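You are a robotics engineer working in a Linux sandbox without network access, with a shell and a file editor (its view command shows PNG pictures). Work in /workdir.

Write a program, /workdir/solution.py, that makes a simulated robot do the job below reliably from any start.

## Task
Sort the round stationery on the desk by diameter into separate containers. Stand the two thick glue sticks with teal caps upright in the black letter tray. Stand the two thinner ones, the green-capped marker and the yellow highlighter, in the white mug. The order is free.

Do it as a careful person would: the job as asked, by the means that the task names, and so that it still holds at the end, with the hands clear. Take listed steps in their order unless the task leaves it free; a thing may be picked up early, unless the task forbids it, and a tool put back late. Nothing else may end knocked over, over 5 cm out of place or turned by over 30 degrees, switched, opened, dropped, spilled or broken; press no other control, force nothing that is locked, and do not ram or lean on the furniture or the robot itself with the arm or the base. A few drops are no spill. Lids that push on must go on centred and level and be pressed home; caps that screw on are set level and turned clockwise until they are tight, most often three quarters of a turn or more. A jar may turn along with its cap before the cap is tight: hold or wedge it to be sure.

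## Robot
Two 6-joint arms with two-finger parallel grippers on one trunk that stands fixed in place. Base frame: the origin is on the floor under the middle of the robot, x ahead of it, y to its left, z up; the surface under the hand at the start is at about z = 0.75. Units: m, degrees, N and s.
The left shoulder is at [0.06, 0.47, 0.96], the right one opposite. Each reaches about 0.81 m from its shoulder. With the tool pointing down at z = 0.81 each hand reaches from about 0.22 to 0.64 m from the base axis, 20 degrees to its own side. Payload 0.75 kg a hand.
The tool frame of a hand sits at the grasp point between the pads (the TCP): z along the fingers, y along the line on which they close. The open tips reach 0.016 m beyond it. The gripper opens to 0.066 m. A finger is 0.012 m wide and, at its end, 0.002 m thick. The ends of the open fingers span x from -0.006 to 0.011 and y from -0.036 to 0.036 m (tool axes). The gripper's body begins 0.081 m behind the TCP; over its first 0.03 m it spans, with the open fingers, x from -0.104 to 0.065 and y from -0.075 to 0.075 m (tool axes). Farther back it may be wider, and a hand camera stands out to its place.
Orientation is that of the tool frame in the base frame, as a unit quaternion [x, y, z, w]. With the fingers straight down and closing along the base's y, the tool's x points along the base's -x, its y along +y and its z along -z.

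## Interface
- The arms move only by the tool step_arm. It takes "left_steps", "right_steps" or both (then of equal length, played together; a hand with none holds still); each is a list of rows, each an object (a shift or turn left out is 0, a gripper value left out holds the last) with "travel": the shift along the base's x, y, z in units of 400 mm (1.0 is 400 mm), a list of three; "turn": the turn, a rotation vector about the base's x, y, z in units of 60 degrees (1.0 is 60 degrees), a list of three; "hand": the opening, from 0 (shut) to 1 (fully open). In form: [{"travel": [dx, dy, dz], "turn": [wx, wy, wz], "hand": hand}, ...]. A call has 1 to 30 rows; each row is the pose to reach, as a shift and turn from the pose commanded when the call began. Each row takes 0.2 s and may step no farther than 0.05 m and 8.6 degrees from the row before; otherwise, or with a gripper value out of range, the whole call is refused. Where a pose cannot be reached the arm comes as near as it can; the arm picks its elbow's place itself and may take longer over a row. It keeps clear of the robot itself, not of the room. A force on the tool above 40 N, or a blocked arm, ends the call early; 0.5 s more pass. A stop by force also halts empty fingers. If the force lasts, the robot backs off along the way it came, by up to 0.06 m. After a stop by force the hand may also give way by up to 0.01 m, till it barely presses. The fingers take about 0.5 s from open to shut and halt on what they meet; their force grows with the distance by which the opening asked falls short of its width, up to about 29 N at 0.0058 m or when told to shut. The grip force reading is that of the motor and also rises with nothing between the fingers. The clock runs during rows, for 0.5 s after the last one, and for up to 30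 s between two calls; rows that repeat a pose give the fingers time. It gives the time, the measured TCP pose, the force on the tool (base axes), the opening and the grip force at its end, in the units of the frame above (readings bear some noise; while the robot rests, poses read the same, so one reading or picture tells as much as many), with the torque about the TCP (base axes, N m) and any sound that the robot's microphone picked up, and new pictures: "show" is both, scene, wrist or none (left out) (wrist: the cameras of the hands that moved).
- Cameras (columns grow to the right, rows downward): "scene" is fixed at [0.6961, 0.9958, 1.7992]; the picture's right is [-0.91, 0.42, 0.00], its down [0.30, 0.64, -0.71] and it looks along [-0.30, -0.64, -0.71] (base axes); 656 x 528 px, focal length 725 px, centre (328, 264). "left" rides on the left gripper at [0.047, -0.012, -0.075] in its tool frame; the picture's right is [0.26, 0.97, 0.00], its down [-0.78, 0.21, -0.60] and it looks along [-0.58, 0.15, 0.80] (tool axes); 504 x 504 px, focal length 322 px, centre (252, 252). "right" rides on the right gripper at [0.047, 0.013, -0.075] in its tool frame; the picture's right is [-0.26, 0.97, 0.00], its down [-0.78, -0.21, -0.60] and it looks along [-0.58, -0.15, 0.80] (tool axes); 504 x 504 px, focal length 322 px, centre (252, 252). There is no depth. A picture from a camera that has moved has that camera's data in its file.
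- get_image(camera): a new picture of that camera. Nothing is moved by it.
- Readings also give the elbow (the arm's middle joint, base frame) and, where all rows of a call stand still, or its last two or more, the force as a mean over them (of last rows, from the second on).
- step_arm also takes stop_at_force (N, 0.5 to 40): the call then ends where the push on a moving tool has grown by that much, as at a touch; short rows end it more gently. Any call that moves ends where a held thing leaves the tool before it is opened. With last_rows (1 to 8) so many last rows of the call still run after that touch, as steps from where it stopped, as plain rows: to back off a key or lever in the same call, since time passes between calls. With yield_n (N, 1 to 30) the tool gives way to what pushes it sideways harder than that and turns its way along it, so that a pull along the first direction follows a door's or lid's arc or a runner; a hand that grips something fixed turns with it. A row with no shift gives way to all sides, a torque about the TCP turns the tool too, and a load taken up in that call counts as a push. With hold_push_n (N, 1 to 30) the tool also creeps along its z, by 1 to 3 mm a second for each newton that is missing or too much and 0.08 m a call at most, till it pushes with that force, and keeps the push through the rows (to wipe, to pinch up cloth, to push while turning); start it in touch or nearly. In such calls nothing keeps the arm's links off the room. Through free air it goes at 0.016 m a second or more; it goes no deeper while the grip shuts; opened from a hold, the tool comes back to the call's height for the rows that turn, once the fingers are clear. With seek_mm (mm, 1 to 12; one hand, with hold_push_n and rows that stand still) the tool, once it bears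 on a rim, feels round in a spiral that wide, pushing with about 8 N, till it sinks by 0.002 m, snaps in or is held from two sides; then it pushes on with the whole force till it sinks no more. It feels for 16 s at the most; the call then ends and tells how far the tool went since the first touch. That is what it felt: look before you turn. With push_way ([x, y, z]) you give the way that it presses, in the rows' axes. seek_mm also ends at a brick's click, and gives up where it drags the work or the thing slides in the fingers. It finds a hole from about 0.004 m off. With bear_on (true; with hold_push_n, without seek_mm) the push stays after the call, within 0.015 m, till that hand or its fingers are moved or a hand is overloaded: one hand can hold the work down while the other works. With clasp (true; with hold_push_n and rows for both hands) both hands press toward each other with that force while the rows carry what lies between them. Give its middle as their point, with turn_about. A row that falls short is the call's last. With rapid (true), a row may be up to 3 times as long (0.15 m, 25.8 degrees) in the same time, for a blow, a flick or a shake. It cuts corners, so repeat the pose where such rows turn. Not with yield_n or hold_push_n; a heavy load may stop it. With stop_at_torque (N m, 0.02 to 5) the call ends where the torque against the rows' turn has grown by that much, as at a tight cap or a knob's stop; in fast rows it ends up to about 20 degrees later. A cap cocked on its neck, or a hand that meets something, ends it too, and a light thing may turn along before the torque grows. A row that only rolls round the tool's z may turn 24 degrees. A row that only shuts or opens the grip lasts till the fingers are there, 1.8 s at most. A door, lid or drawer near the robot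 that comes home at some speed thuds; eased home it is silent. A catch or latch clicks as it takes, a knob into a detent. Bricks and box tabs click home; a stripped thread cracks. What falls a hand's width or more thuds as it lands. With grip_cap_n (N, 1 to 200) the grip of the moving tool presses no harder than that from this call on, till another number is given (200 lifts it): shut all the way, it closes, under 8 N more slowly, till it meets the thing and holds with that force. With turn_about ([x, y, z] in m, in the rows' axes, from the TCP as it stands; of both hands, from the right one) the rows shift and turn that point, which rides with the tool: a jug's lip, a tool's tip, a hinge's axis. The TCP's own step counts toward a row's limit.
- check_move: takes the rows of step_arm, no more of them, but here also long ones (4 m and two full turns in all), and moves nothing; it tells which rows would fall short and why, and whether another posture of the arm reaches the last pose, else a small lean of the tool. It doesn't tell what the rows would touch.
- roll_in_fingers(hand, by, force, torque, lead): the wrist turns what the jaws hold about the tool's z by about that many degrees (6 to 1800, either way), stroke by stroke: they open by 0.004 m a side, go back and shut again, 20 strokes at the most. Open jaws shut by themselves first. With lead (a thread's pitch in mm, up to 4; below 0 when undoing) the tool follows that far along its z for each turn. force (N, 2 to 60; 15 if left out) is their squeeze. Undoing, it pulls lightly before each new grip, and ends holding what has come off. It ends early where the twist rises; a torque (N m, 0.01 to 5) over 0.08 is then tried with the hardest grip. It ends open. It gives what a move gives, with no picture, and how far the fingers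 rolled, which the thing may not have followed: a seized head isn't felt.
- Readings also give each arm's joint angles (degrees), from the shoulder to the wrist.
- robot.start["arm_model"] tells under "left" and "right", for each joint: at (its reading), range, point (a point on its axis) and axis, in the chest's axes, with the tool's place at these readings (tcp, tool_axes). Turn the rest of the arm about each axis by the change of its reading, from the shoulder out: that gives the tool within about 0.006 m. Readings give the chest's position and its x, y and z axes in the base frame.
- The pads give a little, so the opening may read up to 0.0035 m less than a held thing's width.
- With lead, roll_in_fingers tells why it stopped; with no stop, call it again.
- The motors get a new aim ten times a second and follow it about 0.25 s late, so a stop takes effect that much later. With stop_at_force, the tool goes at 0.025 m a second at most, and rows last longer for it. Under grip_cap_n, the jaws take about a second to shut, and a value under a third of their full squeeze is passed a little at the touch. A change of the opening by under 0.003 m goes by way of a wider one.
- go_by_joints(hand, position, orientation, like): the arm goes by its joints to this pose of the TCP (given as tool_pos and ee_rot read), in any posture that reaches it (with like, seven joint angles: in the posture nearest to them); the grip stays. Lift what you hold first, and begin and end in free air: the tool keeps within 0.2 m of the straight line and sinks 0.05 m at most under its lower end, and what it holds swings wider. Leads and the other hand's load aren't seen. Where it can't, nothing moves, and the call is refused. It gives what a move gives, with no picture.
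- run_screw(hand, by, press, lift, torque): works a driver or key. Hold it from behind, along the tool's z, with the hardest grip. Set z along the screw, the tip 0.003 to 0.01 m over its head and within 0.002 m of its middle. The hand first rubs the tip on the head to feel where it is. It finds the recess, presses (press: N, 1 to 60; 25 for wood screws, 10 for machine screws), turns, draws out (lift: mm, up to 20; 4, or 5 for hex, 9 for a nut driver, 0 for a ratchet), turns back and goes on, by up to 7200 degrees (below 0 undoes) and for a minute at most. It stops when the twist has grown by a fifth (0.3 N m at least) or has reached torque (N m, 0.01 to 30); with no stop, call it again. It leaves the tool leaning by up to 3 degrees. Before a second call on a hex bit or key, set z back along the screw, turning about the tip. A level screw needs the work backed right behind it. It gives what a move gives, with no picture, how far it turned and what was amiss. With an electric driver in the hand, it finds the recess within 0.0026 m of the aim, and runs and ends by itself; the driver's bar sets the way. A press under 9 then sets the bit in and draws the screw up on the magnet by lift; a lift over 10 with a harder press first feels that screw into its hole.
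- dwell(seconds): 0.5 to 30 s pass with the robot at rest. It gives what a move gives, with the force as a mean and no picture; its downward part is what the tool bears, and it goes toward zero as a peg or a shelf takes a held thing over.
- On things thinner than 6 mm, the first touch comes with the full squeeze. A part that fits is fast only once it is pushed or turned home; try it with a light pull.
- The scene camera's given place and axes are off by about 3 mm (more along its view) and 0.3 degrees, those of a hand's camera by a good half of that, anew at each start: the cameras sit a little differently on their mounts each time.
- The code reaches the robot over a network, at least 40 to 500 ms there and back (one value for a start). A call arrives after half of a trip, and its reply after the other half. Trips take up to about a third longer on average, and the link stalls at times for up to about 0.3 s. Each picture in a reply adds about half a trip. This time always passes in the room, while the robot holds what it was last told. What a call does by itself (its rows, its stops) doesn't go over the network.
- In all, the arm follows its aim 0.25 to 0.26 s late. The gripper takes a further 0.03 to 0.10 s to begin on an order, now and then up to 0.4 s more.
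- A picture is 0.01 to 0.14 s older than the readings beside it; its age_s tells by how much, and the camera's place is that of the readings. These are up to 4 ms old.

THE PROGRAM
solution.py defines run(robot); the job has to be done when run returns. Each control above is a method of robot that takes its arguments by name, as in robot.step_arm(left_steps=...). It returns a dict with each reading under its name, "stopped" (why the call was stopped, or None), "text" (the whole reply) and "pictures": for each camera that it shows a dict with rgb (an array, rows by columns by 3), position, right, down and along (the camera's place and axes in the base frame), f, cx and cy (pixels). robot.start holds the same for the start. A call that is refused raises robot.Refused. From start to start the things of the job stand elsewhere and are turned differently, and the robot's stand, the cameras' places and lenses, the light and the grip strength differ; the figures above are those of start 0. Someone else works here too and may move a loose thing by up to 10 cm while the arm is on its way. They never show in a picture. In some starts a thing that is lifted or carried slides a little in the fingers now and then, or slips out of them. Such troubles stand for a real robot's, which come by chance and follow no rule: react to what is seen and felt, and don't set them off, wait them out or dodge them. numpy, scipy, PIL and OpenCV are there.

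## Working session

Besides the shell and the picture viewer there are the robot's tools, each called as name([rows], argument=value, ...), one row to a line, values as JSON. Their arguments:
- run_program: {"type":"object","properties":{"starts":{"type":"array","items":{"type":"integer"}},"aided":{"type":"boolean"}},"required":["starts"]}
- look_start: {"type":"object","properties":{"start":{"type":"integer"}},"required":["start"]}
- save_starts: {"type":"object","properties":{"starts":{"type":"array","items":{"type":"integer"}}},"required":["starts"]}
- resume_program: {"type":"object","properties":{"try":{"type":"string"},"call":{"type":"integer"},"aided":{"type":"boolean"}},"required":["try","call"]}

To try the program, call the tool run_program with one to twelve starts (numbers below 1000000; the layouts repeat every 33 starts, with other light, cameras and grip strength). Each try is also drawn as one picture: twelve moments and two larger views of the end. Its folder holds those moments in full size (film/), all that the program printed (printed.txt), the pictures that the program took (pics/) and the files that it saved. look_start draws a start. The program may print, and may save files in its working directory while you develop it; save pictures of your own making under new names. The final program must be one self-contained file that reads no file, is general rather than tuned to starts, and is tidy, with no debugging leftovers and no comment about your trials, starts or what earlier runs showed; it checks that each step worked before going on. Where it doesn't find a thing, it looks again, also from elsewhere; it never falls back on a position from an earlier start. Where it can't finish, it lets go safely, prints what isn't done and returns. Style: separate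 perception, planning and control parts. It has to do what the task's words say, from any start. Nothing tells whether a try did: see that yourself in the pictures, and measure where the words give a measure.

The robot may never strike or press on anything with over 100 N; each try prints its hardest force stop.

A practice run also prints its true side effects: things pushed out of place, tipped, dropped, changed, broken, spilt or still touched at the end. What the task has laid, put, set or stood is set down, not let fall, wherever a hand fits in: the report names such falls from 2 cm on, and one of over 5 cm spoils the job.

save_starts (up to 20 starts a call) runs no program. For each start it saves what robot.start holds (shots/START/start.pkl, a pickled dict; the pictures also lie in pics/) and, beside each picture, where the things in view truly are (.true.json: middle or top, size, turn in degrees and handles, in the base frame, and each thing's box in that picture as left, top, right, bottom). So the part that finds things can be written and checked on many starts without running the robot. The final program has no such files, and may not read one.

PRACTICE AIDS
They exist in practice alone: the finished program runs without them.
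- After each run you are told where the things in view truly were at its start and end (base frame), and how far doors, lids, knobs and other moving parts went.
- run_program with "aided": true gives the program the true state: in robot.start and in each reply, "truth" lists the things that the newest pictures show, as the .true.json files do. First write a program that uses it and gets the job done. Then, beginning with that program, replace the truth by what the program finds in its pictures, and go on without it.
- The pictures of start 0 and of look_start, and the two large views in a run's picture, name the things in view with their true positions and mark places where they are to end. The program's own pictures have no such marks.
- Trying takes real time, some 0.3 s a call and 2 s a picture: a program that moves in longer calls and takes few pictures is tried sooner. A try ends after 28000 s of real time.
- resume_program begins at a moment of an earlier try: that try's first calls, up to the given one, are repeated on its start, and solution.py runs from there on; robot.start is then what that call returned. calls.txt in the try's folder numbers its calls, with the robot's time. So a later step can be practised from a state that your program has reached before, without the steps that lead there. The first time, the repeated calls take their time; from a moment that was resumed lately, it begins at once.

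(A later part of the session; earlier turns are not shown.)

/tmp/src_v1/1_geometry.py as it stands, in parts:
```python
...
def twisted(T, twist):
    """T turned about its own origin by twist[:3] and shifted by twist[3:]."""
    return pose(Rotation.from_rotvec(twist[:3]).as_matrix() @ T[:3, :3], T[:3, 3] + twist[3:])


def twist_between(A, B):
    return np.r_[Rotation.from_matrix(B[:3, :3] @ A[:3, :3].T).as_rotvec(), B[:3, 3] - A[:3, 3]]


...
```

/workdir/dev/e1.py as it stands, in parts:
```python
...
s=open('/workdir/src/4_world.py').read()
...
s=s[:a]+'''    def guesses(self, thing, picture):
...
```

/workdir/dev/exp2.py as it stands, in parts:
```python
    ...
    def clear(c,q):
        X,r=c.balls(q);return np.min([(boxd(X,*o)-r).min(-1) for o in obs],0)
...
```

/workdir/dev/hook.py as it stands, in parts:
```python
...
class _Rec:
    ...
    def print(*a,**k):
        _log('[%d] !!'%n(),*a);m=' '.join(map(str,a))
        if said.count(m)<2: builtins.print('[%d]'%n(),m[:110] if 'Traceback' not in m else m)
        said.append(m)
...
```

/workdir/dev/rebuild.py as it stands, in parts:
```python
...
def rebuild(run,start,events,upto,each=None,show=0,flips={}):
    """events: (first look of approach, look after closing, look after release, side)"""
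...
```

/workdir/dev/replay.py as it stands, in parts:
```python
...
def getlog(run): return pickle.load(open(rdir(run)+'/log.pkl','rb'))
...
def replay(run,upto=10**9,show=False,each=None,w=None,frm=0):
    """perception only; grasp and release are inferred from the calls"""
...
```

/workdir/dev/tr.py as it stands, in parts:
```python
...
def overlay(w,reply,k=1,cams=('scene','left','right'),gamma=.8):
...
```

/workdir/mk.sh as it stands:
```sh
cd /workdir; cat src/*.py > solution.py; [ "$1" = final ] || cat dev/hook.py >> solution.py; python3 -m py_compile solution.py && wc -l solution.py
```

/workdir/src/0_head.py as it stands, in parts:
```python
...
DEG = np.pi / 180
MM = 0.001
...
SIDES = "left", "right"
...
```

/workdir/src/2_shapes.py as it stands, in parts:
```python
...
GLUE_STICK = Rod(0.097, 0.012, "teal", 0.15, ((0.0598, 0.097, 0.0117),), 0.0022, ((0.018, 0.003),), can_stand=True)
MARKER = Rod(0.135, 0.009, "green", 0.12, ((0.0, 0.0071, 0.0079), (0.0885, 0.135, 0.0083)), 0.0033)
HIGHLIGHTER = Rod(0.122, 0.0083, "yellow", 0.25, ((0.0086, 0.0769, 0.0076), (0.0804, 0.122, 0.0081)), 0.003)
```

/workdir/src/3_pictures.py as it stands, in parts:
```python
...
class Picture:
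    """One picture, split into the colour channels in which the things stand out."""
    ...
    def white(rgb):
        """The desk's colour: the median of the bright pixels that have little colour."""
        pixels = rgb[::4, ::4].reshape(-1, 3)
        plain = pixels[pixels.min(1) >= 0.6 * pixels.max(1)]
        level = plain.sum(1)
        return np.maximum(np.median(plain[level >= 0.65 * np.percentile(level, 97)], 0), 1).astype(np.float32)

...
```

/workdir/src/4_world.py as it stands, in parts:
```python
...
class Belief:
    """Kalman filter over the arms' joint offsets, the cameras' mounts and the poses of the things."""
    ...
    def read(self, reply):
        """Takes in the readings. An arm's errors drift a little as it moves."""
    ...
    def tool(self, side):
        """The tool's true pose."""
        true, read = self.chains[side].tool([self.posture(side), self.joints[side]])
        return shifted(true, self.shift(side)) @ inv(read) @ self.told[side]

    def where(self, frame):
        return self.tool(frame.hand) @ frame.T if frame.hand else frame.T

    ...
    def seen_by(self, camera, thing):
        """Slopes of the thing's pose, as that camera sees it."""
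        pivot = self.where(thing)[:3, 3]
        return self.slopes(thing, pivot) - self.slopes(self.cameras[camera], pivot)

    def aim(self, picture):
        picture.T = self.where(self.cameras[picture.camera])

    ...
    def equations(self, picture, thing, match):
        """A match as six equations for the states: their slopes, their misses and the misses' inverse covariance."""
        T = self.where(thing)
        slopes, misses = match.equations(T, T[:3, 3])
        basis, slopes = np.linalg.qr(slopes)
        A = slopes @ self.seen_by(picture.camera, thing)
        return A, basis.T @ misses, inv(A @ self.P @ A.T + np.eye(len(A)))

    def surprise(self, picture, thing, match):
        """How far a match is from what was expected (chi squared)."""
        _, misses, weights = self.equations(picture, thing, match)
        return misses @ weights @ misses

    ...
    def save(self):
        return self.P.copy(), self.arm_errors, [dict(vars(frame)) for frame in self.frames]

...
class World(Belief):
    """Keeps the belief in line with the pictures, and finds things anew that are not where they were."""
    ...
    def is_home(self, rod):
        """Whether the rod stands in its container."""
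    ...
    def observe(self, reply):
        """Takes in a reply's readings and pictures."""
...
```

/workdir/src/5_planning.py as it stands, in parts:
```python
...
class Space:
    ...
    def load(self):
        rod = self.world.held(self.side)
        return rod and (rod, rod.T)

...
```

View /workdir/runs/031_start153/film.png

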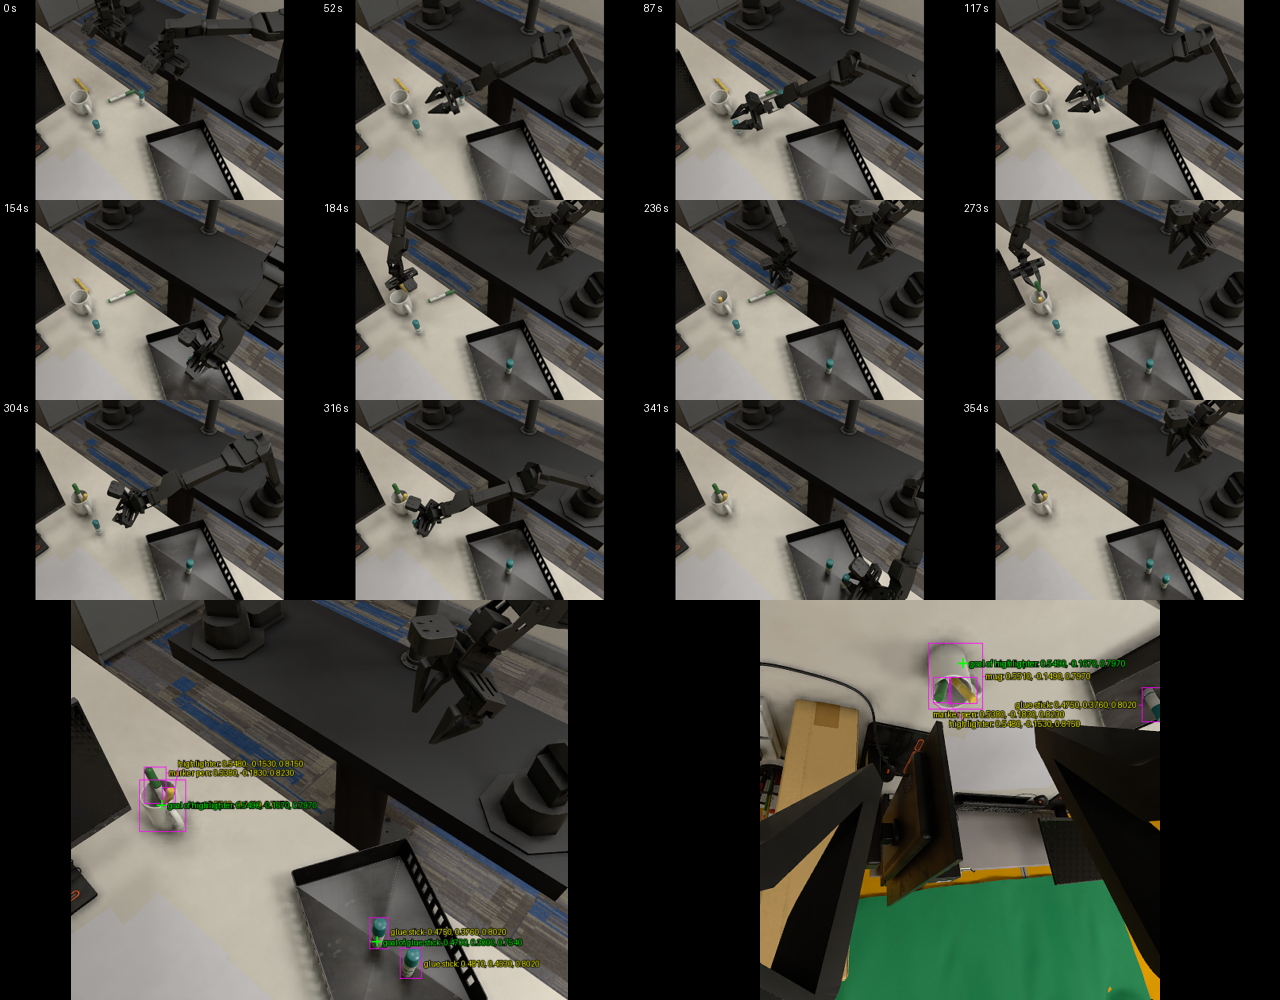

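run_program(starts=[152,153], aided=true)

```text
start 152: the program ran to its end; ended at 318 s after 110 calls; force stops 0; side effects: none; picture: runs/033_start152/film.png
truly, at the start (base frame, m): glue stick middle [0.395, 0.133, 0.798], turned 157.0 degrees; tray top [0.459, 0.478, 0.754], turned -4.0 degrees; glue stick middle [0.552, 0.208, 0.798], turned 85.0 degrees; marker pen middle [0.389, -0.091, 0.759], turned 148.0 degrees; mug middle [0.425, 0.034, 0.797], turned 108.0 degrees; highlighter middle [0.475, -0.226, 0.758], turned 21.0 degrees; right monitor power key middle [0.649, -0.167, 0.866], slid to -0.0 (shut 0.0, open 0.002); right monitor brighter key middle [0.675, -0.168, 0.867], slid to -0.0 (shut 0.0, open 0.002); right monitor dimmer key middle [0.697, -0.169, 0.868], slid to -0.0 (shut 0.0, open 0.002)
truly, at the end (base frame, m): glue stick middle [0.46, 0.475, 0.802], turned 172.0 degrees; tray top [0.459, 0.478, 0.754], turned -4.0 degrees; glue stick middle [0.438, 0.551, 0.802], turned 70.0 degrees; marker pen middle [0.441, -0.031, 0.824], turned -146.0 degrees; mug middle [0.457, -0.014, 0.797], turned 107.0 degrees; highlighter middle [0.476, -0.025, 0.816], turned -126.0 degrees
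truly, parts that move: right monitor power key slides from 0 (shut) to 2 (open) mm: -0 at the start, -0 to -0 on the way, -0 at the end; right monitor brighter key slides from 0 (shut) to 2 (open) mm: -0 at the start, -0 to -0 on the way, -0 at the end; right monitor dimmer key slides from 0 (shut) to 2 (open) mm: -0 at the start, -0 to -0 on the way, -0 at the end; right monitor screen turns from 0 (shut) to 12 (open) degrees: 1.6 at the start, 1.6 to 1.6 on the way, 1.6 at the end
[51] EASE [5.0, 2.0, 11.0] [-10.0, -3.0, -4.0] [-1.7 -0.7  0.3]
[110] Done: the glue sticks stand in the letter tray and the pens in the mug.

start 153: the program ran to its end; ended at 257 s after 111 calls; force stops 1, the hardest at 40 N; side effects: none; picture: runs/033_start153/film.png
truly, at the start (base frame, m): glue stick middle [0.354, 0.019, 0.798], turned 103.0 degrees; tray top [0.47, 0.38, 0.754], turned 149.0 degrees; glue stick middle [0.587, -0.014, 0.798], turned 151.0 degrees; marker pen middle [0.387, -0.084, 0.759], turned 159.0 degrees; mug middle [0.551, -0.149, 0.797], turned 83.0 degrees; highlighter middle [0.47, -0.287, 0.758], turned 83.0 degrees; right monitor power key middle [0.649, -0.167, 0.866], slid to -0.0 (shut 0.0, open 0.002); letter tray middle [0.47, 0.38, 0.782], turned 149.0 degrees; right monitor brighter key middle [0.675, -0.168, 0.867], slid to -0.0 (shut 0.0, open 0.002); right monitor dimmer key middle [0.697, -0.169, 0.868], slid to -0.0 (shut 0.0, open 0.002)
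truly, at the end (base frame, m): glue stick middle [0.484, 0.454, 0.802], turned 118.0 degrees; tray top [0.47, 0.38, 0.754], turned 149.0 degrees; glue stick middle [0.472, 0.38, 0.802], turned 105.0 degrees; marker pen middle [0.567, -0.162, 0.822], turned 56.0 degrees; mug middle [0.551, -0.149, 0.797], turned 83.0 degrees; highlighter middle [0.541, -0.153, 0.816], turned 82.0 degrees
truly, parts that move: right monitor power key slides from 0 (shut) to 2 (open) mm: -0 at the start, -0 to -0 on the way, -0 at the end; right monitor brighter key slides from 0 (shut) to 2 (open) mm: -0 at the start, -0 to -0 on the way, -0 at the end; right monitor dimmer key slides from 0 (shut) to 2 (open) mm: -0 at the start, -0 to -0 on the way, -0 at the end; right monitor screen turns from 0 (shut) to 12 (open) degrees: 1.6 at the start, 1.6 to 1.6 on the way, 1.6 at the end; right monitor tilt joint turns from -5 (shut) to 22 (open) degrees: 0 at the start, 0 to 0 on the way, 0 at the end; right monitor height slide slides from 0 (shut) to 100 (open) mm: 46.7 at the start, 46.7 to 46.7 on the way, 46.7 at the end; right mouse right button slides from 0 (shut) to 1 (open) mm: -0 at the start, -0 to -0 on the way, -0 at the end; right mouse left button slides from 0 (shut) to 1 (open) mm: -0 at the start, -0 to -0 on the way, -0 at the end
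[54] EASE [3.0, 3.0, 10.0] [-6.0, 1.0, 0.0] [ 0.1 -0.2  0.1]
[91] STOP stopped in row 3 (right hand): the force on the tool passed its limit  0.066 0.0161
[111] Done: the glue sticks stand in the letter tray and the pens in the mug.
```

```bash
cd /workdir/dev && export OMP_NUM_THREADS=1 && python - <<'E'
from replay import *
L=getlog('033_start152');last=None
for k,(n,a,r) in enumerate(L):
    if isinstance(r,dict):
        for x in r.get('truth',[]):
            if x['name']=='mug':
                p=np.round(x['centre'][:2],3).tolist()
                if p!=last: print('152 call',k,'mug',p,'| previous look',prev if last else None,'| tools now',np.round(r['left_tool_pos'],2),np.round(r['right_tool_pos'],2))
                last=p;prev=k
L=getlog('033_start153')
for k in range(85,96):
    n,a,r=L[k];rows=a.get('right_steps',[])
    print(k,n,len(rows),[round(x['hand'],2) for x in rows if 'hand' in x],np.round(r['right_tool_pos'],4),np.round(r['right_contact_force']),r['right_width'],r['right_grasp_force'],(r['stopped'] or '')[:50])
E
grep -n 'PICK\|SET\|!!' ../runs/033_start152/trace.txt | cut -c1-130; sed -n '/PICK marker/,/SET marker/p' ../runs/033_start153/trace.txt | sed 's/ fir:.*//' | cut -c1-150
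```

```text
152 call 0 mug [0.425, 0.034] | previous look None | tools now [0.29 0.21 1.12] [ 0.35 -0.05  1.03]
152 call 16 mug [0.44, 0.012] | previous look 15 | tools now [0.39 0.14 0.87] [ 0.31 -0.31  1.18]
152 call 17 mug [0.457, -0.014] | previous look 16 | tools now [0.39 0.14 0.87] [ 0.31 -0.31  1.18]
85 go_by_joints 0 [] [ 0.35 -0.06  0.92] [-11. -17.  -3.] 0.0396 0.0 
86 step_arm 1 [] [ 0.35 -0.06  0.92] [-10. -16.  -3.] 0.0396 0.1 
87 step_arm 10 [] [ 0.34 -0.06  0.81] [3. 3. 5.] 0.0396 0.1 
88 step_arm 1 [] [ 0.34 -0.06  0.81] [1. 2. 5.] 0.0396 0.0 
89 step_arm 10 [] [ 0.34 -0.06  0.76] [-1. -3.  8.] 0.0398 0.3 
90 step_arm 1 [] [ 0.34 -0.06  0.76] [-3. -3.  8.] 0.0397 0.5 
91 step_arm 5 [0.36, 0.27, 0.0, 0.0, 0.0] [ 0.34 -0.06  0.76] [ 5.  8. -1.] 0.0161 33.4 stopped in row 3 (right hand): the force on the to
92 step_arm 4 [0.0, 0.0, 0.0, 0.0] [ 0.34 -0.06  0.76] [5. 6. 1.] 0.016 32.8 
93 step_arm 1 [] [ 0.34 -0.06  0.76] [4. 6. 1.] 0.016 33.1 
94 step_arm 16 [] [ 0.35 -0.06  0.93] [ 0.  2. -9.] 0.016 33.2 
95 step_arm 1 [] [ 0.35 -0.06  0.93] [-0. -0. -8.] 0.016 32.4 
4:[13] PICK first glue stick left cost 1.1 tilt 15 q [ 41  19  99  11  51 -40] route 1 open 46 at [391 133 832] in first glue stic
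13:[24] SET first glue stick left cost 0.4 tilt 15 q [ -7   7 102  15  66 -73] route 1 open 44 at [457 480 834] in letter tray 
23:[35] PICK second glue stick left cost 2.1 tilt 15 q [ 24  34  73  10  62 -40] route 1 open 46 at [550 209 832] in second glue s
32:[45] SET second glue stick left cost 1.7 tilt 15 q [-19   7 100  15  74 -98] route 1 open 44 at [433 548 837] in letter tray 
37:[51] !! EASE [5.0, 2.0, 11.0] [-10.0, -3.0, -4.0] [-1.7 -0.7  0.3]
44:[59] PICK highlighter right cost 5.7 tilt 7 q [ 33  13 105  -2  55  14] route 1 open 39 at [ 427 -243  767] in highlighter 
53:[70] SET highlighter right cost 2.0 tilt -72 q [ 59  26  93 -96  42 -65] route 1 open 27 at [471 -40 871] in mug 
63:[82] PICK marker right cost 3.3 tilt 30 q [ 76  38  65 -28  88 112] route 1 open 40 at [346 -67 768] in marker 
72:[92] SET marker right cost 2.3 tilt -71 q [  61   14  108 -105   31  -61] route 1 open 28 at [428 -31 871] in mug 
84:[110] !! Done: the glue sticks stand in the letter tray and the pens in the mug.
[83] PICK marker right cost 3.8 tilt 0 q [  55   30   73    0   76 -103] route 2 open 40 at [340 -68 767] in marker 
 [86] look 1s mug:-3,1,1S mar:-4,-2,0LRS hig:-1,0,0S^21
 [87] glide x1 miss [ 0.3 -0.1 -1.8] 0.4deg
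 [88] look 1s mug:-3,1,1S mar:-4,-2,0LRS hig:-1,0,0S^21
 [89] glide x1 miss [-0.1  1.4  1.2] 0.4deg
 [90] look 1s mug:-3,1,1S mar:-4,-2,0RS hig:-1,0,0S^21
[91] !! STOP stopped in row 3 (right hand): the force on the tool passed its limit  0.066 0.0161
 [93] look 1s mug:-3,1,1S mar@-4,-2,-1RS hig:-1,0,0S^21
 [94] glide x1 miss [-1.8 -4.1 -9.3] 1.5deg
 [95] look 1s mug:-3,1,1S mar@-4,-1,-1RS hig:-1,0,0S^21
[95] SET marker right cost 3.4 tilt 78 q [  19   24   98  108   43 -124] route 2 open 28 at [ 567 -168  874] in mug 
```

```bash
cd /workdir/dev && export OMP_NUM_THREADS=1 && cat > /tmp/t8.py <<'E'
import sys;sys.path.insert(0,'/workdir/dev')
from rebuild import *
keep={}
def each(w,k,r):
    keep[k]=(copy.deepcopy({a:b for a,b in vars(w).items() if a!='follow'}),r)
    if 'follow' not in vars(w):
        f=w.follow
        def follow(t,pics):
            m=f(t,pics)
            if t in w.sticks and (len(pics)==3 or len(pics)==2 and t.witnesses): print('    ',t.name[:3],(w.where(t)[:3,3]/MM).round(),'z %.2f'%w.where(t)[2,2],[(p.camera[0],x.shown,x.missed) for p,x in zip(pics,m)])
            return m
        w.follow=follow
    print('look',k)
w=rebuild('031_start153',153,[(19,999,999,'left')],38,each,999)
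pickle.dump(keep,open('/tmp/keep153.pkl','wb'))
E
timeout 500 python /tmp/t8.py 2>&1 | cut -c1-150; cd ..; python -c "
from PIL import Image
rows=[]
for ks in ((19,23),(26,28),(32,34)):
    ims=[Image.open('runs/031_start153/pics/%03d_%s.png'%(k,c)).convert('RGB') for k in ks for c in ('scene','left')]
    ims=[i.resize((int(i.width*310/i.height),310)) for i in ims]
    W=sum(i.width for i in ims);r=Image.new('RGB',(W,310));x=0
    for i in ims: r.paste(i,(x,0));x+=i.width
    rows.append(r)
o=Image.new('RGB',(rows[0].width,310*len(rows)))
for k,r in enumerate(rows): o.paste(r,(0,310*k))
o.save('/tmp/v.png')"
```

```text
look 6
     fir [585. -14. 798.] z 1.00 [('s', 30, 0), ('l', 30, 0), ('r', 30, 0)]
     sec [351.  18. 798.] z 1.00 [('s', 30, 0), ('l', 30, 0), ('r', 29, 1)]
look 12
     fir [585. -14. 798.] z 1.00 [('s', 30, 0), ('l', 30, 0), ('r', 30, 0)]
     sec [350.  19. 799.] z 1.00 [('s', 29, 1), ('l', 30, 0), ('r', 30, 0)]
look 19
     fir [585. -14. 798.] z 1.00 [('s', 30, 0), ('l', 0, 0), ('r', 30, 0)]
     sec [350.  19. 799.] z 1.00 [('s', 0, 0), ('l', 0, 0), ('r', 29, 1)]
look 23
     fir [585. -14. 798.] z 1.00 [('s', 25, 0), ('l', 12, 18), ('r', 24, 0)]
     fir [585. -14. 798.] z 1.00 [('l', 12, 18), ('r', 23, 1)]
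     fir [585. -14. 798.] z 1.00 [('s', 25, 0), ('l', 12, 18)]
     sec [351.  19. 799.] z 1.00 [('s', 8, 0), ('l', 0, 0), ('r', 30, 0)]
look 26
     fir [585. -14. 798.] z 1.00 [('s', 11, 0), ('l', 0, 30), ('r', 0, 1)]
     sec [351.  19. 799.] z 1.00 [('s', 8, 0), ('l', 0, 0), ('r', 29, 1)]
look 28
     fir [585. -14. 798.] z 1.00 [('l', 0, 0), ('r', 30, 0)]
     sec [351.  19. 799.] z 1.00 [('s', 10, 0), ('l', 0, 0), ('r', 28, 2)]
look 32
     fir [585. -14. 798.] z 1.00 [('s', 30, 0), ('l', 0, 0), ('r', 30, 0)]
     sec [351.  19. 799.] z 1.00 [('s', 9, 0), ('l', 0, 0), ('r', 30, 0)]
look 34
     fir [585. -14. 798.] z 1.00 [('s', 25, 0), ('l', 10, 20), ('r', 24, 0)]
     fir [585. -14. 799.] z 1.00 [('l', 9, 21), ('r', 24, 0)]
     fir [585. -14. 799.] z 1.00 [('s', 26, 0), ('l', 0, 30)]
     sec [351.  19. 799.] z 1.00 [('s', 9, 0), ('l', 0, 0), ('r', 29, 1)]
look 36
     fir [585. -14. 798.] z 1.00 [('s', 12, 0), ('l', 6, 24), ('r', 0, 2)]
     sec [351.  19. 799.] z 1.00 [('s', 8, 0), ('l', 0, 0), ('r', 29, 1)]
look 38
     fir [585. -14. 798.] z 1.00 [('l', 0, 8), ('r', 30, 0)]
     sec [351.  19. 799.] z 1.00 [('s', 8, 0), ('l', 0, 0), ('r', 28, 1)]
```

View /tmp/v.png

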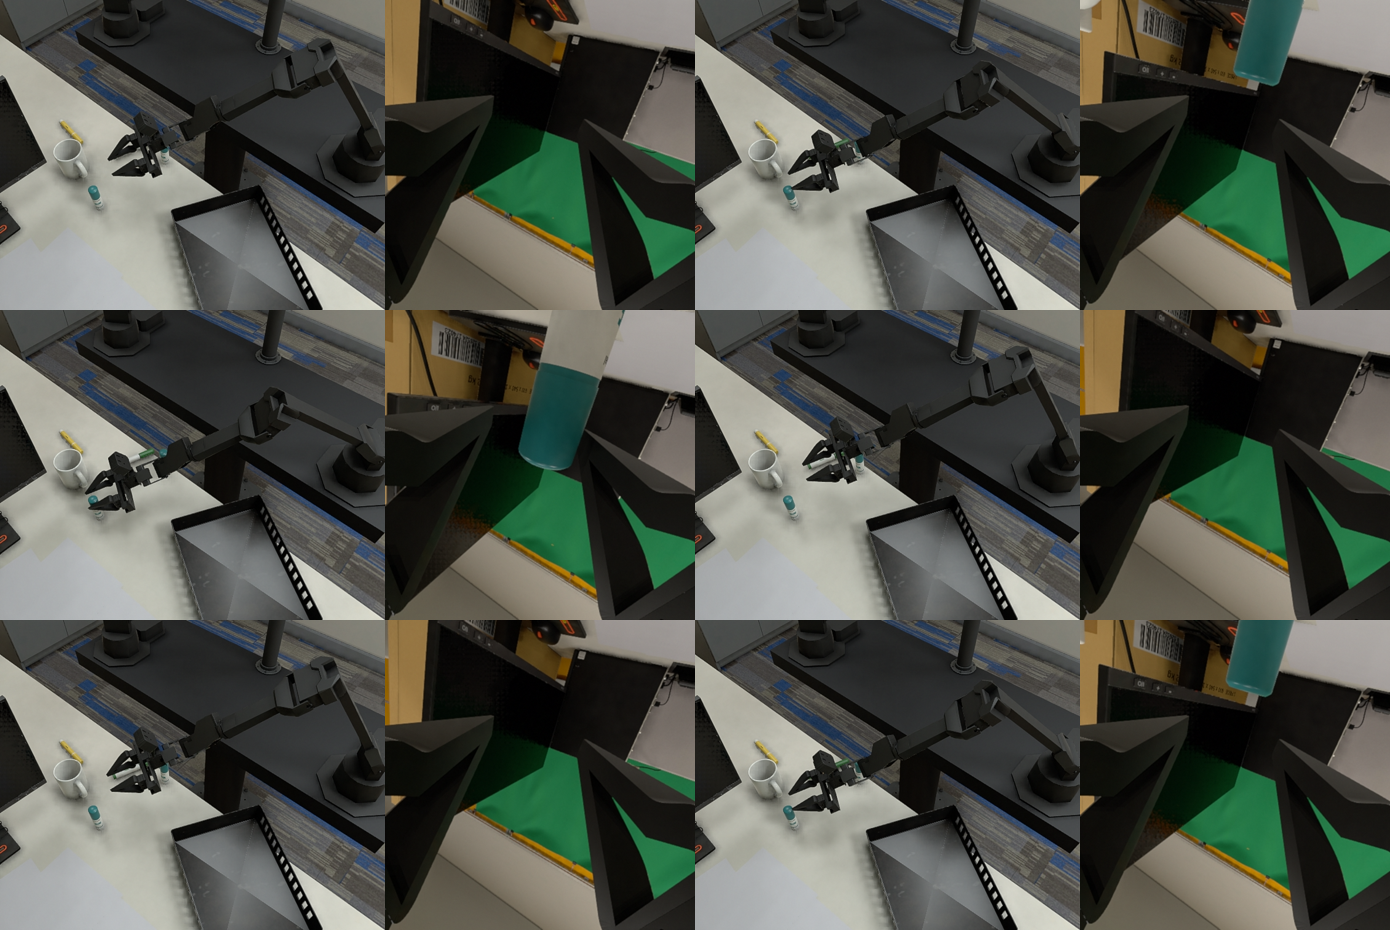

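```bash
cd /workdir/dev && export OMP_NUM_THREADS=1 && cat > /tmp/t9.py <<'E'
import sys;sys.path.insert(0,'/workdir/dev')
from rebuild import *
keep=pickle.load(open('/tmp/keep153.pkl','rb'))
ims=[]
for k in (23,26):
    w=World.__new__(World);vars(w).update(keep[k][0]);r=keep[k][1]
    w.marker.shape,w.highlighter.shape=MARKER,HIGHLIGHTER
    for s in w.sticks: s.shape=GLUE_STICK
    w.read(r);ims+=overlay(w,r,1,('left',))
    for c in ('scene','left','right'):
        rgb=cv2.GaussianBlur(np.asarray(r['pictures'][c]['rgb'],np.float32),(0,0),.7);print(k,c,'white',Picture.white(rgb))
    p=Picture('left',r['pictures']['left']);ims.append(np.dstack([np.clip(p.channels['teal']/.3*255,0,255).astype('u1')]*3))
    px=(290,70) if k==23 else (280,170)
    print('cap rgb',r['pictures']['left']['rgb'][px[1]-3:px[1]+3,px[0]-3:px[0]+3].mean((0,1)),'teal %.3f'%p.channels['teal'][px[1],px[0]])
    J=w.seen_by('left',w.sticks[0]);print('sigma',np.sqrt(np.diag(J@w.P@J.T))[3:]/MM)
Image.fromarray(np.hstack(ims)).resize((1512,378)).save('/tmp/v.png')
E
python /tmp/t9.py
```

```text
23 scene white [175.62 175.75 167.6 ]
23 left white [156.37 147.97 131.54]
23 right white [182.4  179.2  164.33]
cap rgb [27.61 76.89 72.42] teal 0.320
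sigma [2.21 2.17 1.49]
26 scene white [175.94 176.16 167.88]
26 left white [143.24 135.52 121.06]
26 right white [163.4  160.61 147.3 ]
cap rgb [15.53 63.94 60.22] teal 0.352
sigma [2.27 2.02 1.34]
```

View /tmp/v.png

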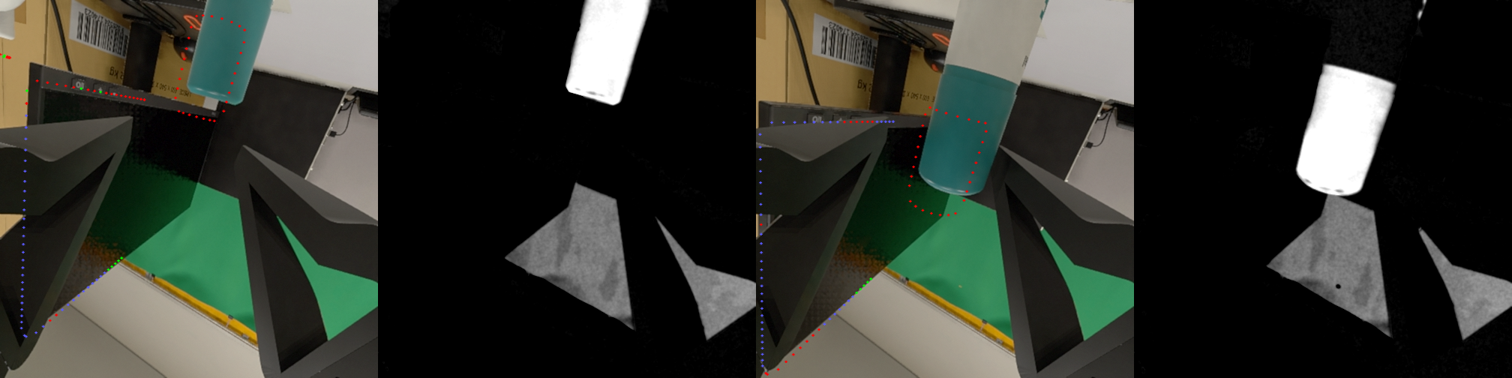

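```bash
cd /workdir/dev && export OMP_NUM_THREADS=1 && grep -n 'PICK\|SET' ../runs/033_start153/trace.txt | cut -c1-130 | head -4; sed -n 4,12p ../runs/033_start153/trace.txt | cut -c1-170; sed -n 10,24p ../runs/031_start153/calls.txt | awk '{printf "%s:%s:%s ",$1,$2,substr($4,1,2)}'; echo; python - <<'E'
from rebuild import *
keep=pickle.load(open('/tmp/keep153.pkl','rb'))
for k,(v,r) in keep.items(): print(k,np.round(r['left_joint angles'],1),(v['arm_errors'][:6]/DEG).round(2),(v['arm_errors'][6:9]/MM).round(1))
E
cd ..; cat > solution.py <<'E'
import numpy as np
def run(robot):
    print({k: np.round(v, 3).tolist() for k, v in robot.start.items() if k.startswith('left_')})
E
```

```text
4:[13] PICK first glue stick left cost 3.6 tilt 45 q [ 36  41  70  34  30 -48] route 1 open 46 at [584 -13 832] in first glue stic
14:[26] SET first glue stick left cost 0.6 tilt 44 q [  -6   22   90   41   88 -119] route 2 open 44 at [467 381 836] in letter tr
24:[37] PICK second glue stick left cost 2.2 tilt 22 q [ 47  33  75  23  66 -82] route 1 open 46 at [350  18 832] in second glue s
33:[48] SET second glue stick left cost 1.8 tilt 21 q [  -7   19   86   20   84 -115] route 1 open 44 at [478 456 834] in letter t
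[13] PICK first glue stick left cost 3.6 tilt 45 q [ 36  41  70  34  30 -48] route 1 open 46 at [584 -13 832] in first glue stick 
 [15] look 1s mug:-3,1,1LRS mar:-4,-2,0RS hig:-3,-1,0LRS fir:-3,0,0LRS sec:-4,0,1R let:-3,1,0RS mon:-1,1,0RS
 [17] glide x2 miss [-0.8  0.1 -0.1] 0.5deg
 [18] look 0s mug:-3,1,1RS mar:-4,-2,0RS hig:-3,-1,0RS fir:-3,0,0LRS sec:-4,0,1R let:-3,1,0RS mon:-1,1,0RS
 [20] glide x2 miss [-2.1 -1.1 -0.8] 0.6deg
 [21] look 0s mug:-3,1,1RS mar:-4,-1,0RS hig:-3,-1,0RS fir:-3,0,0L sec:-4,0,1R let:-3,1,0RS mon:-1,1,0RS
 [22] glide x1 miss [ 1.4  0.5 -0.3] 0.7deg
 [24] look 1s mug:-3,1,1RS mar:-4,-1,0RS hig:-3,-1,0RS fir@-3,0,0L sec:-4,0,1R let:-3,1,0RS mon:-1,1,0RS
 [25] glide x1 miss [1.  1.4 0.6] 0.6deg
10:35.4:st 11:46.0:go 12:47.0:st 13:48.5:st 14:51.5:go 15:52.4:st 16:54.9:st 17:55.8:st 18:56.6:st 19:57.5:st 20:61.2:st 21:62.3:st 22:63.1:st 23:67.7:st 24:68.5:st 
6 [ 34.9 -25.2   0.   95.   -0.2  81.8   0.1] [0. 0. 0. 0. 0. 0.] [0. 0. 0.]
12 [ 55.4 -24.3   0.   95.1  -1.8  80.6   2.2] [-0.52 -0.14 -0.09  1.81  1.25 -2.24] [0.4 4.3 2.6]
19 [ 50.9  35.9   0.   93.2  40.7 -31.5 -30.3] [-0.67 -0.04 -0.07  1.96  1.14 -2.46] [-0.6  4.7  2.8]
23 [ 49.7  49.6   0.   78.2  38.3 -29.5 -28.6] [-0.94  0.76  0.07  2.11  0.94 -2.97] [-1.8  4.7  1.4]
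26 [ 48.6  58.2   0.   67.8  38.  -28.4 -29.1] [-0.86  0.95 -0.05  2.13  1.07 -2.86] [-1.4  4.6  0.5]
28 [ 51.5  34.8   0.   93.5  40.2 -31.8 -29.2] [-0.86  0.95 -0.05  2.13  1.07 -2.86] [-1.4  4.6  0.5]
32 [ 51.1  34.8   0.   93.   40.4 -30.8 -30. ] [-0.83  0.93 -0.09  2.11  1.01 -2.82] [-1.3  4.6  0.6]
34 [ 49.3  48.9   0.   79.4  37.  -30.2 -27.3] [-0.83  0.93 -0.09  2.11  1.01 -2.82] [-1.3  4.6  0.6]
36 [ 48.4  57.6   0.   68.3  38.6 -27.8 -29.6] [-0.82  1.   -0.14  2.15  1.17 -2.78] [-1.   4.6  0.1]
38 [ 51.3  35.4   0.   92.6  41.9 -30.6 -31.5] [-0.82  1.   -0.14  2.15  1.17 -2.78] [-1.   4.6  0.1]
```

resume_program(try="031_start153", call=19)

```text
start 153: the program ran to its end; ended at 58 s after 0 calls; force stops 0; side effects: none; picture: runs/034_start153/film.png
truly, at the start (base frame, m): glue stick middle [0.354, 0.019, 0.798], turned 103.0 degrees; tray top [0.47, 0.38, 0.754], turned 149.0 degrees; glue stick middle [0.587, -0.014, 0.798], turned 151.0 degrees; marker pen middle [0.387, -0.084, 0.759], turned 159.0 degrees; mug middle [0.551, -0.149, 0.797], turned 83.0 degrees; highlighter middle [0.47, -0.287, 0.758], turned 83.0 degrees; right monitor power key middle [0.649, -0.167, 0.866], slid to -0.0 (shut 0.0, open 0.002); letter tray middle [0.47, 0.38, 0.782], turned 149.0 degrees; right monitor brighter key middle [0.675, -0.168, 0.867], slid to -0.0 (shut 0.0, open 0.002); right monitor dimmer key middle [0.697, -0.169, 0.868], slid to -0.0 (shut 0.0, open 0.002)
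truly, at the end (base frame, m): glue stick middle [0.354, 0.019, 0.798], turned 103.0 degrees; tray top [0.47, 0.38, 0.754], turned 149.0 degrees; glue stick middle [0.587, -0.014, 0.798], turned 151.0 degrees; marker pen middle [0.387, -0.084, 0.759], turned 159.0 degrees; mug middle [0.551, -0.149, 0.797], turned 83.0 degrees; highlighter middle [0.47, -0.287, 0.758], turned 83.0 degrees; right monitor power key middle [0.649, -0.167, 0.866], slid to -0.0 (shut 0.0, open 0.002); right monitor brighter key middle [0.675, -0.168, 0.867], slid to -0.0 (shut 0.0, open 0.002); right monitor dimmer key middle [0.697, -0.169, 0.868], slid to -0.0 (shut 0.0, open 0.002); sheet of paper middle [0.829, 0.078, 0.751], its own corners [[0.676, 0.176, 0.75], [0.685, -0.033, 0.75], [0.982, -0.02, 0.751], [0.973, 0.189, 0.752]], 100% lying open; right mouse cord middle [0.82, -0.214, 0.763]; right monitor screen middle [0.87, -0.198, 1.002], turned to 1.6 degrees (shut 0.0, open 12.0); sheet of paper middle [0.929, 0.003, 0.75], its own corners [[0.794, 0.125, 0.751], [0.769, -0.083, 0.751], [1.064, -0.119, 0.75], [1.089, 0.089, 0.75]], 100% lying open; right monitor tilt joint middle [0.868, -0.227, 1.012], turned to 0.0 degrees (shut -5.0, open 22.0); right monitor middle [0.882, -0.219, 0.922], turned 177.0 degrees; mouse cord plug middle [0.878, -0.238, 0.765], turned -4.0 degrees
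truly, parts that move: right monitor power key slides from 0 (shut) to 2 (open) mm: -0 at the start, -0 to -0 on the way, -0 at the end; right monitor brighter key slides from 0 (shut) to 2 (open) mm: -0 at the start, -0 to -0 on the way, -0 at the end; right monitor dimmer key slides from 0 (shut) to 2 (open) mm: -0 at the start, -0 to -0 on the way, -0 at the end; right monitor screen turns from 0 (shut) to 12 (open) degrees: 1.6 at the start, 1.6 to 1.6 on the way, 1.6 at the end; right monitor tilt joint turns from -5 (shut) to 22 (open) degrees: 0 at the start, 0 to 0 on the way, 0 at the end
{'left_tool_pos': [0.552, -0.016, 0.879], 'left_ee_rot': [0.202, 0.757, -0.176, 0.595], 'left_contact_force': [0.3, 0.6, -8.5], 'left_mean force': [-0.45, 0.96, -8.82], 'left_moment': [-0.08, -0.25, 0.06], 'left_width': 0.046, 'left_grasp_force': 0.0, 'left_joint angles': [49.7, 49.7, 0.0, 78.1, 38.4, -29.5, -28.8], 'left_elbow': [0.233, 0.266, 1.109]}
```

```bash
cd /workdir && bash mk.sh final >/dev/null; grep -H 'PICK\|SET' runs/0{12,13,14,15,18,25,28,30,33}*/trace.txt | python3 -c "
import sys,re
n=0;neg=[]
for l in sys.stdin:
    m=re.search(r'q \[(.*?)\]',l)
    if not m: continue
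    q=[int(x) for x in re.findall(r'-?\d+',m.group(1))];n+=1
    if q[4]<0: neg.append(l.strip()[5:140])
print(n,len(neg));print('\n'.join(neg))"; sed -n '/^class Chain/,$p' src/1_geometry.py | head -90
```

```text
491 13
012_start2/trace.txt:[60] PICK highlighter right cost 3.9 tilt 30 q [ -38   -5  135 -152  -69   46] route 1 open 39 at [ 296 -464  767]
013_start12/trace.txt:[79] PICK marker right cost 3.6 tilt 30 q [  25   16  101 -146  -54   97] route 1 open 40 at [ 431 -113  767] in 
013_start12/trace.txt:[89] SET marker right cost 3.0 tilt -42 q [  28   42   43 -148  -67  -52] route 1 open 28 at [572 -82 876] in mug
013_start9/trace.txt:[28] PICK second glue stick left cost 2.6 tilt 37 q [  65   33   81  146  -39 -123] route 1 open 46 at [411 -58 83
013_start9/trace.txt:[41] SET second glue stick left cost 1.8 tilt 37 q [ 60  17  94 141 -73 -77] route 1 open 44 at [374 165 836] in l
015_start27/trace.txt:[90] PICK highlighter right cost 4.0 tilt 45 q [ 60  11 121 124 -58 -60] route 1 open 39 at [ 479 -290  766] in h
015_start27/trace.txt:[103] SET highlighter right cost 2.8 tilt -55 q [ 50  38  63 125 -88 101] route 1 open 27 at [ 510 -186  861] in 
015_start31/trace.txt:[146] PICK highlighter right cost 6.6 tilt 37 q [ -18  -18  142 -142  -72   57] route 3 open 39 at [ 266 -361  76
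015_start31/trace.txt:[161] SET highlighter right cost 4.5 tilt -63 q [  16   -4  124  -90  -25 -105] route 1 open 27 at [ 488 -246  86
015_start32/trace.txt:[31] PICK first glue stick left cost 7.4 tilt 53 q [ 74   9 132  72 -27 -49] route 1 open 35 at [309  36 766] in 
015_start32/trace.txt:[43] SET first glue stick left cost 0.8 tilt -37 q [ 37   3 113 141 -73 112] route 1 open 44 at [396 363 834] in 
028_start113/trace.txt:[99] PICK marker right cost 3.0 tilt 23 q [  17   21   96 -157  -71   66] route 1 open 40 at [ 398 -236  767] in
028_start113/trace.txt:[110] SET marker right cost 2.4 tilt -57 q [  27   31   74 -120  -59  -88] route 1 open 28 at [495 -81 871] in m
class Chain:
    """Kinematics of one arm, and its outline as a set of balls."""

    LIMITS = np.radians([[-175, 175], [-104, 70], [2, 178], [-175, 175], [-105, 126], [-175, 175]])
    UPPER_ARM = np.array([0.05955, 0, 0.3])
    FOREARM, HAND = 0.3, 0.2
    # In mm, tool axes: a finger's (x values, y beyond the pad, z, radius), the body's (x, y, z, radius).
    FINGER = [((0, 5), 1.5, 13.5, 2.5), ((-4, 6), 5, 0, 5.5), ((-9, 8), 9, -15, 8),
              ((-13, 10), 13, -32, 11), ((-19, 0, 19), 15, -52, 12), ((-9, 9), 15, -68, 13)]
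    BODY = [(k * (18 - abs(y) / 7), y, -90, 16) for y in (-61, -42, -22, 22, 42, 61) for k in (1, -1)] + [
        (-5, 0, -118, 38), (-80, 11, -112, 28), (-80, -11, -112, 28), (-52, 0, -122, 18),
        (53, 13, -81, 16), (32, 10, -86, 12), (0, 0, -160, 36), (0, 0, -200, 40)]

    def __init__(self, side, model, chest):
        self.side = side
        self.sign = 1 if side == "right" else -1
        self.shoulder = np.add(chest, model["point"][1])

    def frames(self, q):
        """Poses of the six joints' frames, and of the tool."""
        q = np.asarray(q, float)
        R, p, out = np.eye(3), self.shoulder, []
        reach = {1: self.UPPER_ARM, 2: (0, 0, self.FOREARM), 5: (0, 0, self.HAND)}
        for j, axis in enumerate((2, 1, 1, 2, 1, 2)):
            R = R @ turn(axis, q[..., j] * (self.sign if axis == 2 else 1))
            out.append(pose(R, p))
            p = p + R @ reach.get(j, (0, 0, 0))
        return out + [pose(R, p)]

    def tool(self, q):
        return self.frames(q)[-1]

    def jacobian(self, q):
        """The tool's twist for a unit turn of each joint (6 x 6)."""
        *joints, tool = self.frames(q)
        axes = [F[:3, k] * (self.sign if k == 2 else 1) for F, k in zip(joints, (2, 1, 1, 2, 1, 2))]
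        return np.array([np.r_[a, np.cross(a, tool[:3, 3] - F[:3, 3])] for a, F in zip(axes, joints)]).T

    def gravity(self, q):
        """Torque (N m) that each joint needs to bear the arm's weight."""
        frames = self.frames(q)
        masses = [(1, 0.79, self.UPPER_ARM / 2), (2, 0.73, (0, 0, 0.21)), (5, 0.72, (-0.012, 0, 0.1))]
        torque = np.zeros(6)
        for link, mass, middle in masses:
            at = carry(frames[link], np.array([middle], float))[0]
            for j, k in enumerate((2, 1, 1, 2, 1, 2)[:link + 1]):
                axis = frames[j][:3, k] * (self.sign if k == 2 else 1)
                torque[j] += 9.81 * mass * np.cross(axis, at - frames[j][:3, 3])[2]
        return torque

    def postures(self, T, margin=0.08):
        """Both wrist solutions for the tool poses T, and which of them the arm can take."""
        R = T[..., :3, :3]
        wrist = T[..., :3, 3] - self.HAND * R[..., 2] - self.shoulder
        waist = np.arctan2(wrist[..., 1], wrist[..., 0])
        out, upper = np.hypot(wrist[..., 0], wrist[..., 1]), norm(self.UPPER_ARM)
        offset = np.arctan2(self.UPPER_ARM[0], self.UPPER_ARM[2])
        cosine = (out ** 2 + wrist[..., 2] ** 2 - upper ** 2 - self.FOREARM ** 2) / (2 * upper * self.FOREARM)
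        bend = np.arccos(np.clip(cosine, -1, 1))
        lean = np.arctan2(out, wrist[..., 2]) - np.arctan2(
            self.FOREARM * np.sin(bend), upper + self.FOREARM * np.cos(bend))
        M = np.swapaxes(turn(2, waist) @ turn(1, lean + bend), -1, -2) @ R
        q = np.stack([np.stack([
            self.sign * waist, lean - offset, bend + offset,
            self.sign * np.arctan2(f * M[..., 1, 2], f * M[..., 0, 2]),
            f * np.arccos(np.clip(M[..., 2, 2], -1, 1)),
            self.sign * np.arctan2(f * M[..., 2, 1], -f * M[..., 2, 0])], -1) for f in (1, -1)], -2)
        inside = (q > self.LIMITS[:, 0] + margin) & (q < self.LIMITS[:, 1] - margin)
        return q, inside.all(-1) & (abs(cosine) < 1 - margin)[..., None]

    def hand_balls(self, opening):
        """Middles (tool frame) and radii of the balls that cover the hand; the fingers come first."""
        fingers = [(x, k * (opening * 500 + y), z, r) for xs, y, z, r in self.FINGER for x in xs for k in (1, -1)]
        body = [(x, y * self.sign, z, r) for x, y, z, r in self.BODY]
        balls = np.array(fingers + body) / 1000
        return balls[:, :3], balls[:, 3]

    def link_balls(self, q):
        """Middles and radii of the balls that cover the forearm and the upper arm."""
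        frames = self.frames(q)
        elbow, wrist = frames[2][..., None, :3, 3], frames[4][..., None, :3, 3]
        part = np.linspace(0, 1, 7)[1:, None]
        middles = np.concatenate([wrist + part * (elbow - wrist), elbow + part[:4] * (self.shoulder - elbow)], -2)
        return middles, np.full(10, 0.038)

    def balls(self, q, opening):
        (hand, hand_radii), (links, link_radii) = self.hand_balls(opening), self.link_balls(q)
        return np.concatenate([carry(self.tool(q), hand), links], -2), np.r_[hand_radii, link_radii]
```

```bash
cd /workdir/dev && export OMP_NUM_THREADS=1 && cat > /tmp/t10.py <<'E'
import sys;sys.path.insert(0,'/workdir/dev')
from rebuild import *
keep=pickle.load(open('/tmp/keep153.pkl','rb'))
for skip in (False,True):
    w=World.__new__(World);vars(w).update(copy.deepcopy(keep[19][0]))
    w.marker.shape,w.highlighter.shape=MARKER,HIGHLIGHTER
    for s in w.sticks: s.shape=GLUE_STICK
    fu=w.fuse
    def fuse(p,t,m):
        if skip and t is w.monitor and p.camera=='left': return
        a=w.tool('left');s=w.surprise(p,t,m);fu(p,t,m);d=twist_between(a,w.tool('left'))
        if p.camera=='left': print('   fuse',t.name,m.shown,m.missed,'surprise %.0f'%s,'tool moved',(d[3:]/MM).round(1),'%.1f deg'%(norm(d[:3])/DEG))
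    w.fuse=fuse
    for k in (19,23,26):
        print('skip',skip,'look',k);w.observe(keep[k][1]);print('   ',w.sticks[0].witnesses)
        if k==19 and not skip: im=overlay(w,keep[k][1],1,('left',))[0]
Image.fromarray(im).save('/tmp/v.png')
E
python /tmp/t10.py
```

```text
skip False look 19
   fuse monitor 26 7 surprise 31 tool moved [  0.5   3.4 -10.8] 1.1 deg
    ('scene', 'right')
skip False look 23
   fuse monitor 21 11 surprise 17 tool moved [-0.3 -1.1 -2.8] 0.3 deg
    ('scene', 'right')
skip False look 26
    ()
skip True look 19
    ('scene', 'right')
skip True look 23
   fuse first glue stick 22 0 surprise 13 tool moved [ 4.7 -1.  -1.9] 0.2 deg
    ('scene', 'left', 'right')
skip True look 26
   fuse first glue stick 26 0 surprise 8 tool moved [-1.2  0.1  0.2] 0.2 deg
    ('left',)
```

View /tmp/v.png

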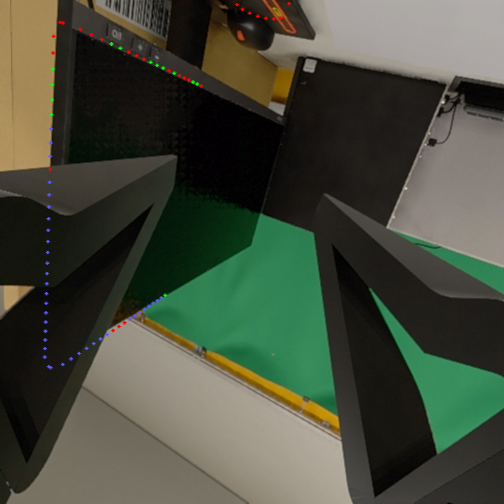

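```bash
cd /workdir/dev && export OMP_NUM_THREADS=1 && cat > rough.py <<'E'
"""How far fuses shift a hand's estimate, when the rough shapes may (0), monitor may not (1), both may not (2) correct other states."""
from replay import *
mode=int(sys.argv[1]);rec=[]
def fuse(self,picture,thing,match):
    side=picture.camera if picture.camera in SIDES else thing.hand
    a=self.tool(side) if side else None;s=self.surprise(picture,thing,match);known=len(thing.eyes)>0
    reach=np.ones(len(self.P))
    if mode==2 and not thing.shape.is_round or mode==1 and thing is self.monitor: reach[:]=0;reach[thing.slot]=1
    total=np.zeros(len(self.P))
    for _ in range(3):
        A,misses,weights=self.equations(picture,thing,match)
        gain=reach[:,None]*(self.P@A.T@weights)
        step=gain@(misses+A@total)-total;total+=step
        self.arm_errors=self.arm_errors+step[:18]
        for frame in self.frames:
            if frame.T is not None: frame.T=twisted(frame.T,step[frame.slot])
        self.aim(picture)
    K=np.eye(len(self.P))-gain@A;self.P=K@self.P@K.T+gain@gain.T
    if side and known and now[0]>12: rec.append((now[1],now[0],thing.name,picture.camera,s,norm(twist_between(a,self.tool(side))[3:])/MM))
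Belief.fuse=fuse;now=[0,''];err=[]
def each(w,k,r):
    now[0]=k
    if 'observe' not in vars(w):
        ob=w.observe
        def observe(r):
            ob(r);err.append((now[1],now[0],{t.name:(None if t.T is None else w.where(t).copy(),t.hand,t.witnesses) for t in w.things},r.get('truth')))
        w.observe=observe
for run in sys.argv[2:]:
    now[1]=run;rec.clear();err.clear();w=replay(run,each=each)
    pickle.dump((rec,err,all(w.is_home(t) for t in w.things if isinstance(t.shape,Rod))),open('/tmp/rough_%d_%s.pkl'%(mode,run),'wb'))
E
rm -f /tmp/rough_*.pkl; R="025_start5 025_start23 025_start101 025_start106 028_start113 028_start124 033_start152 033_start153 030_start136 030_start138 030_start140 030_start144"; (for m in 0 2; do python rough.py $m $R > /tmp/rough$m.log 2>&1 & done; wait; echo $R | tr ' ' '\n' | xargs -P2 -n6 python rough.py 1 > /tmp/rough1.log 2>&1 ) > /dev/null 2>&1 &
sleep 570; ls /tmp/rough_*.pkl | wc -l; cat /tmp/rough?.log
```

```text
16
```

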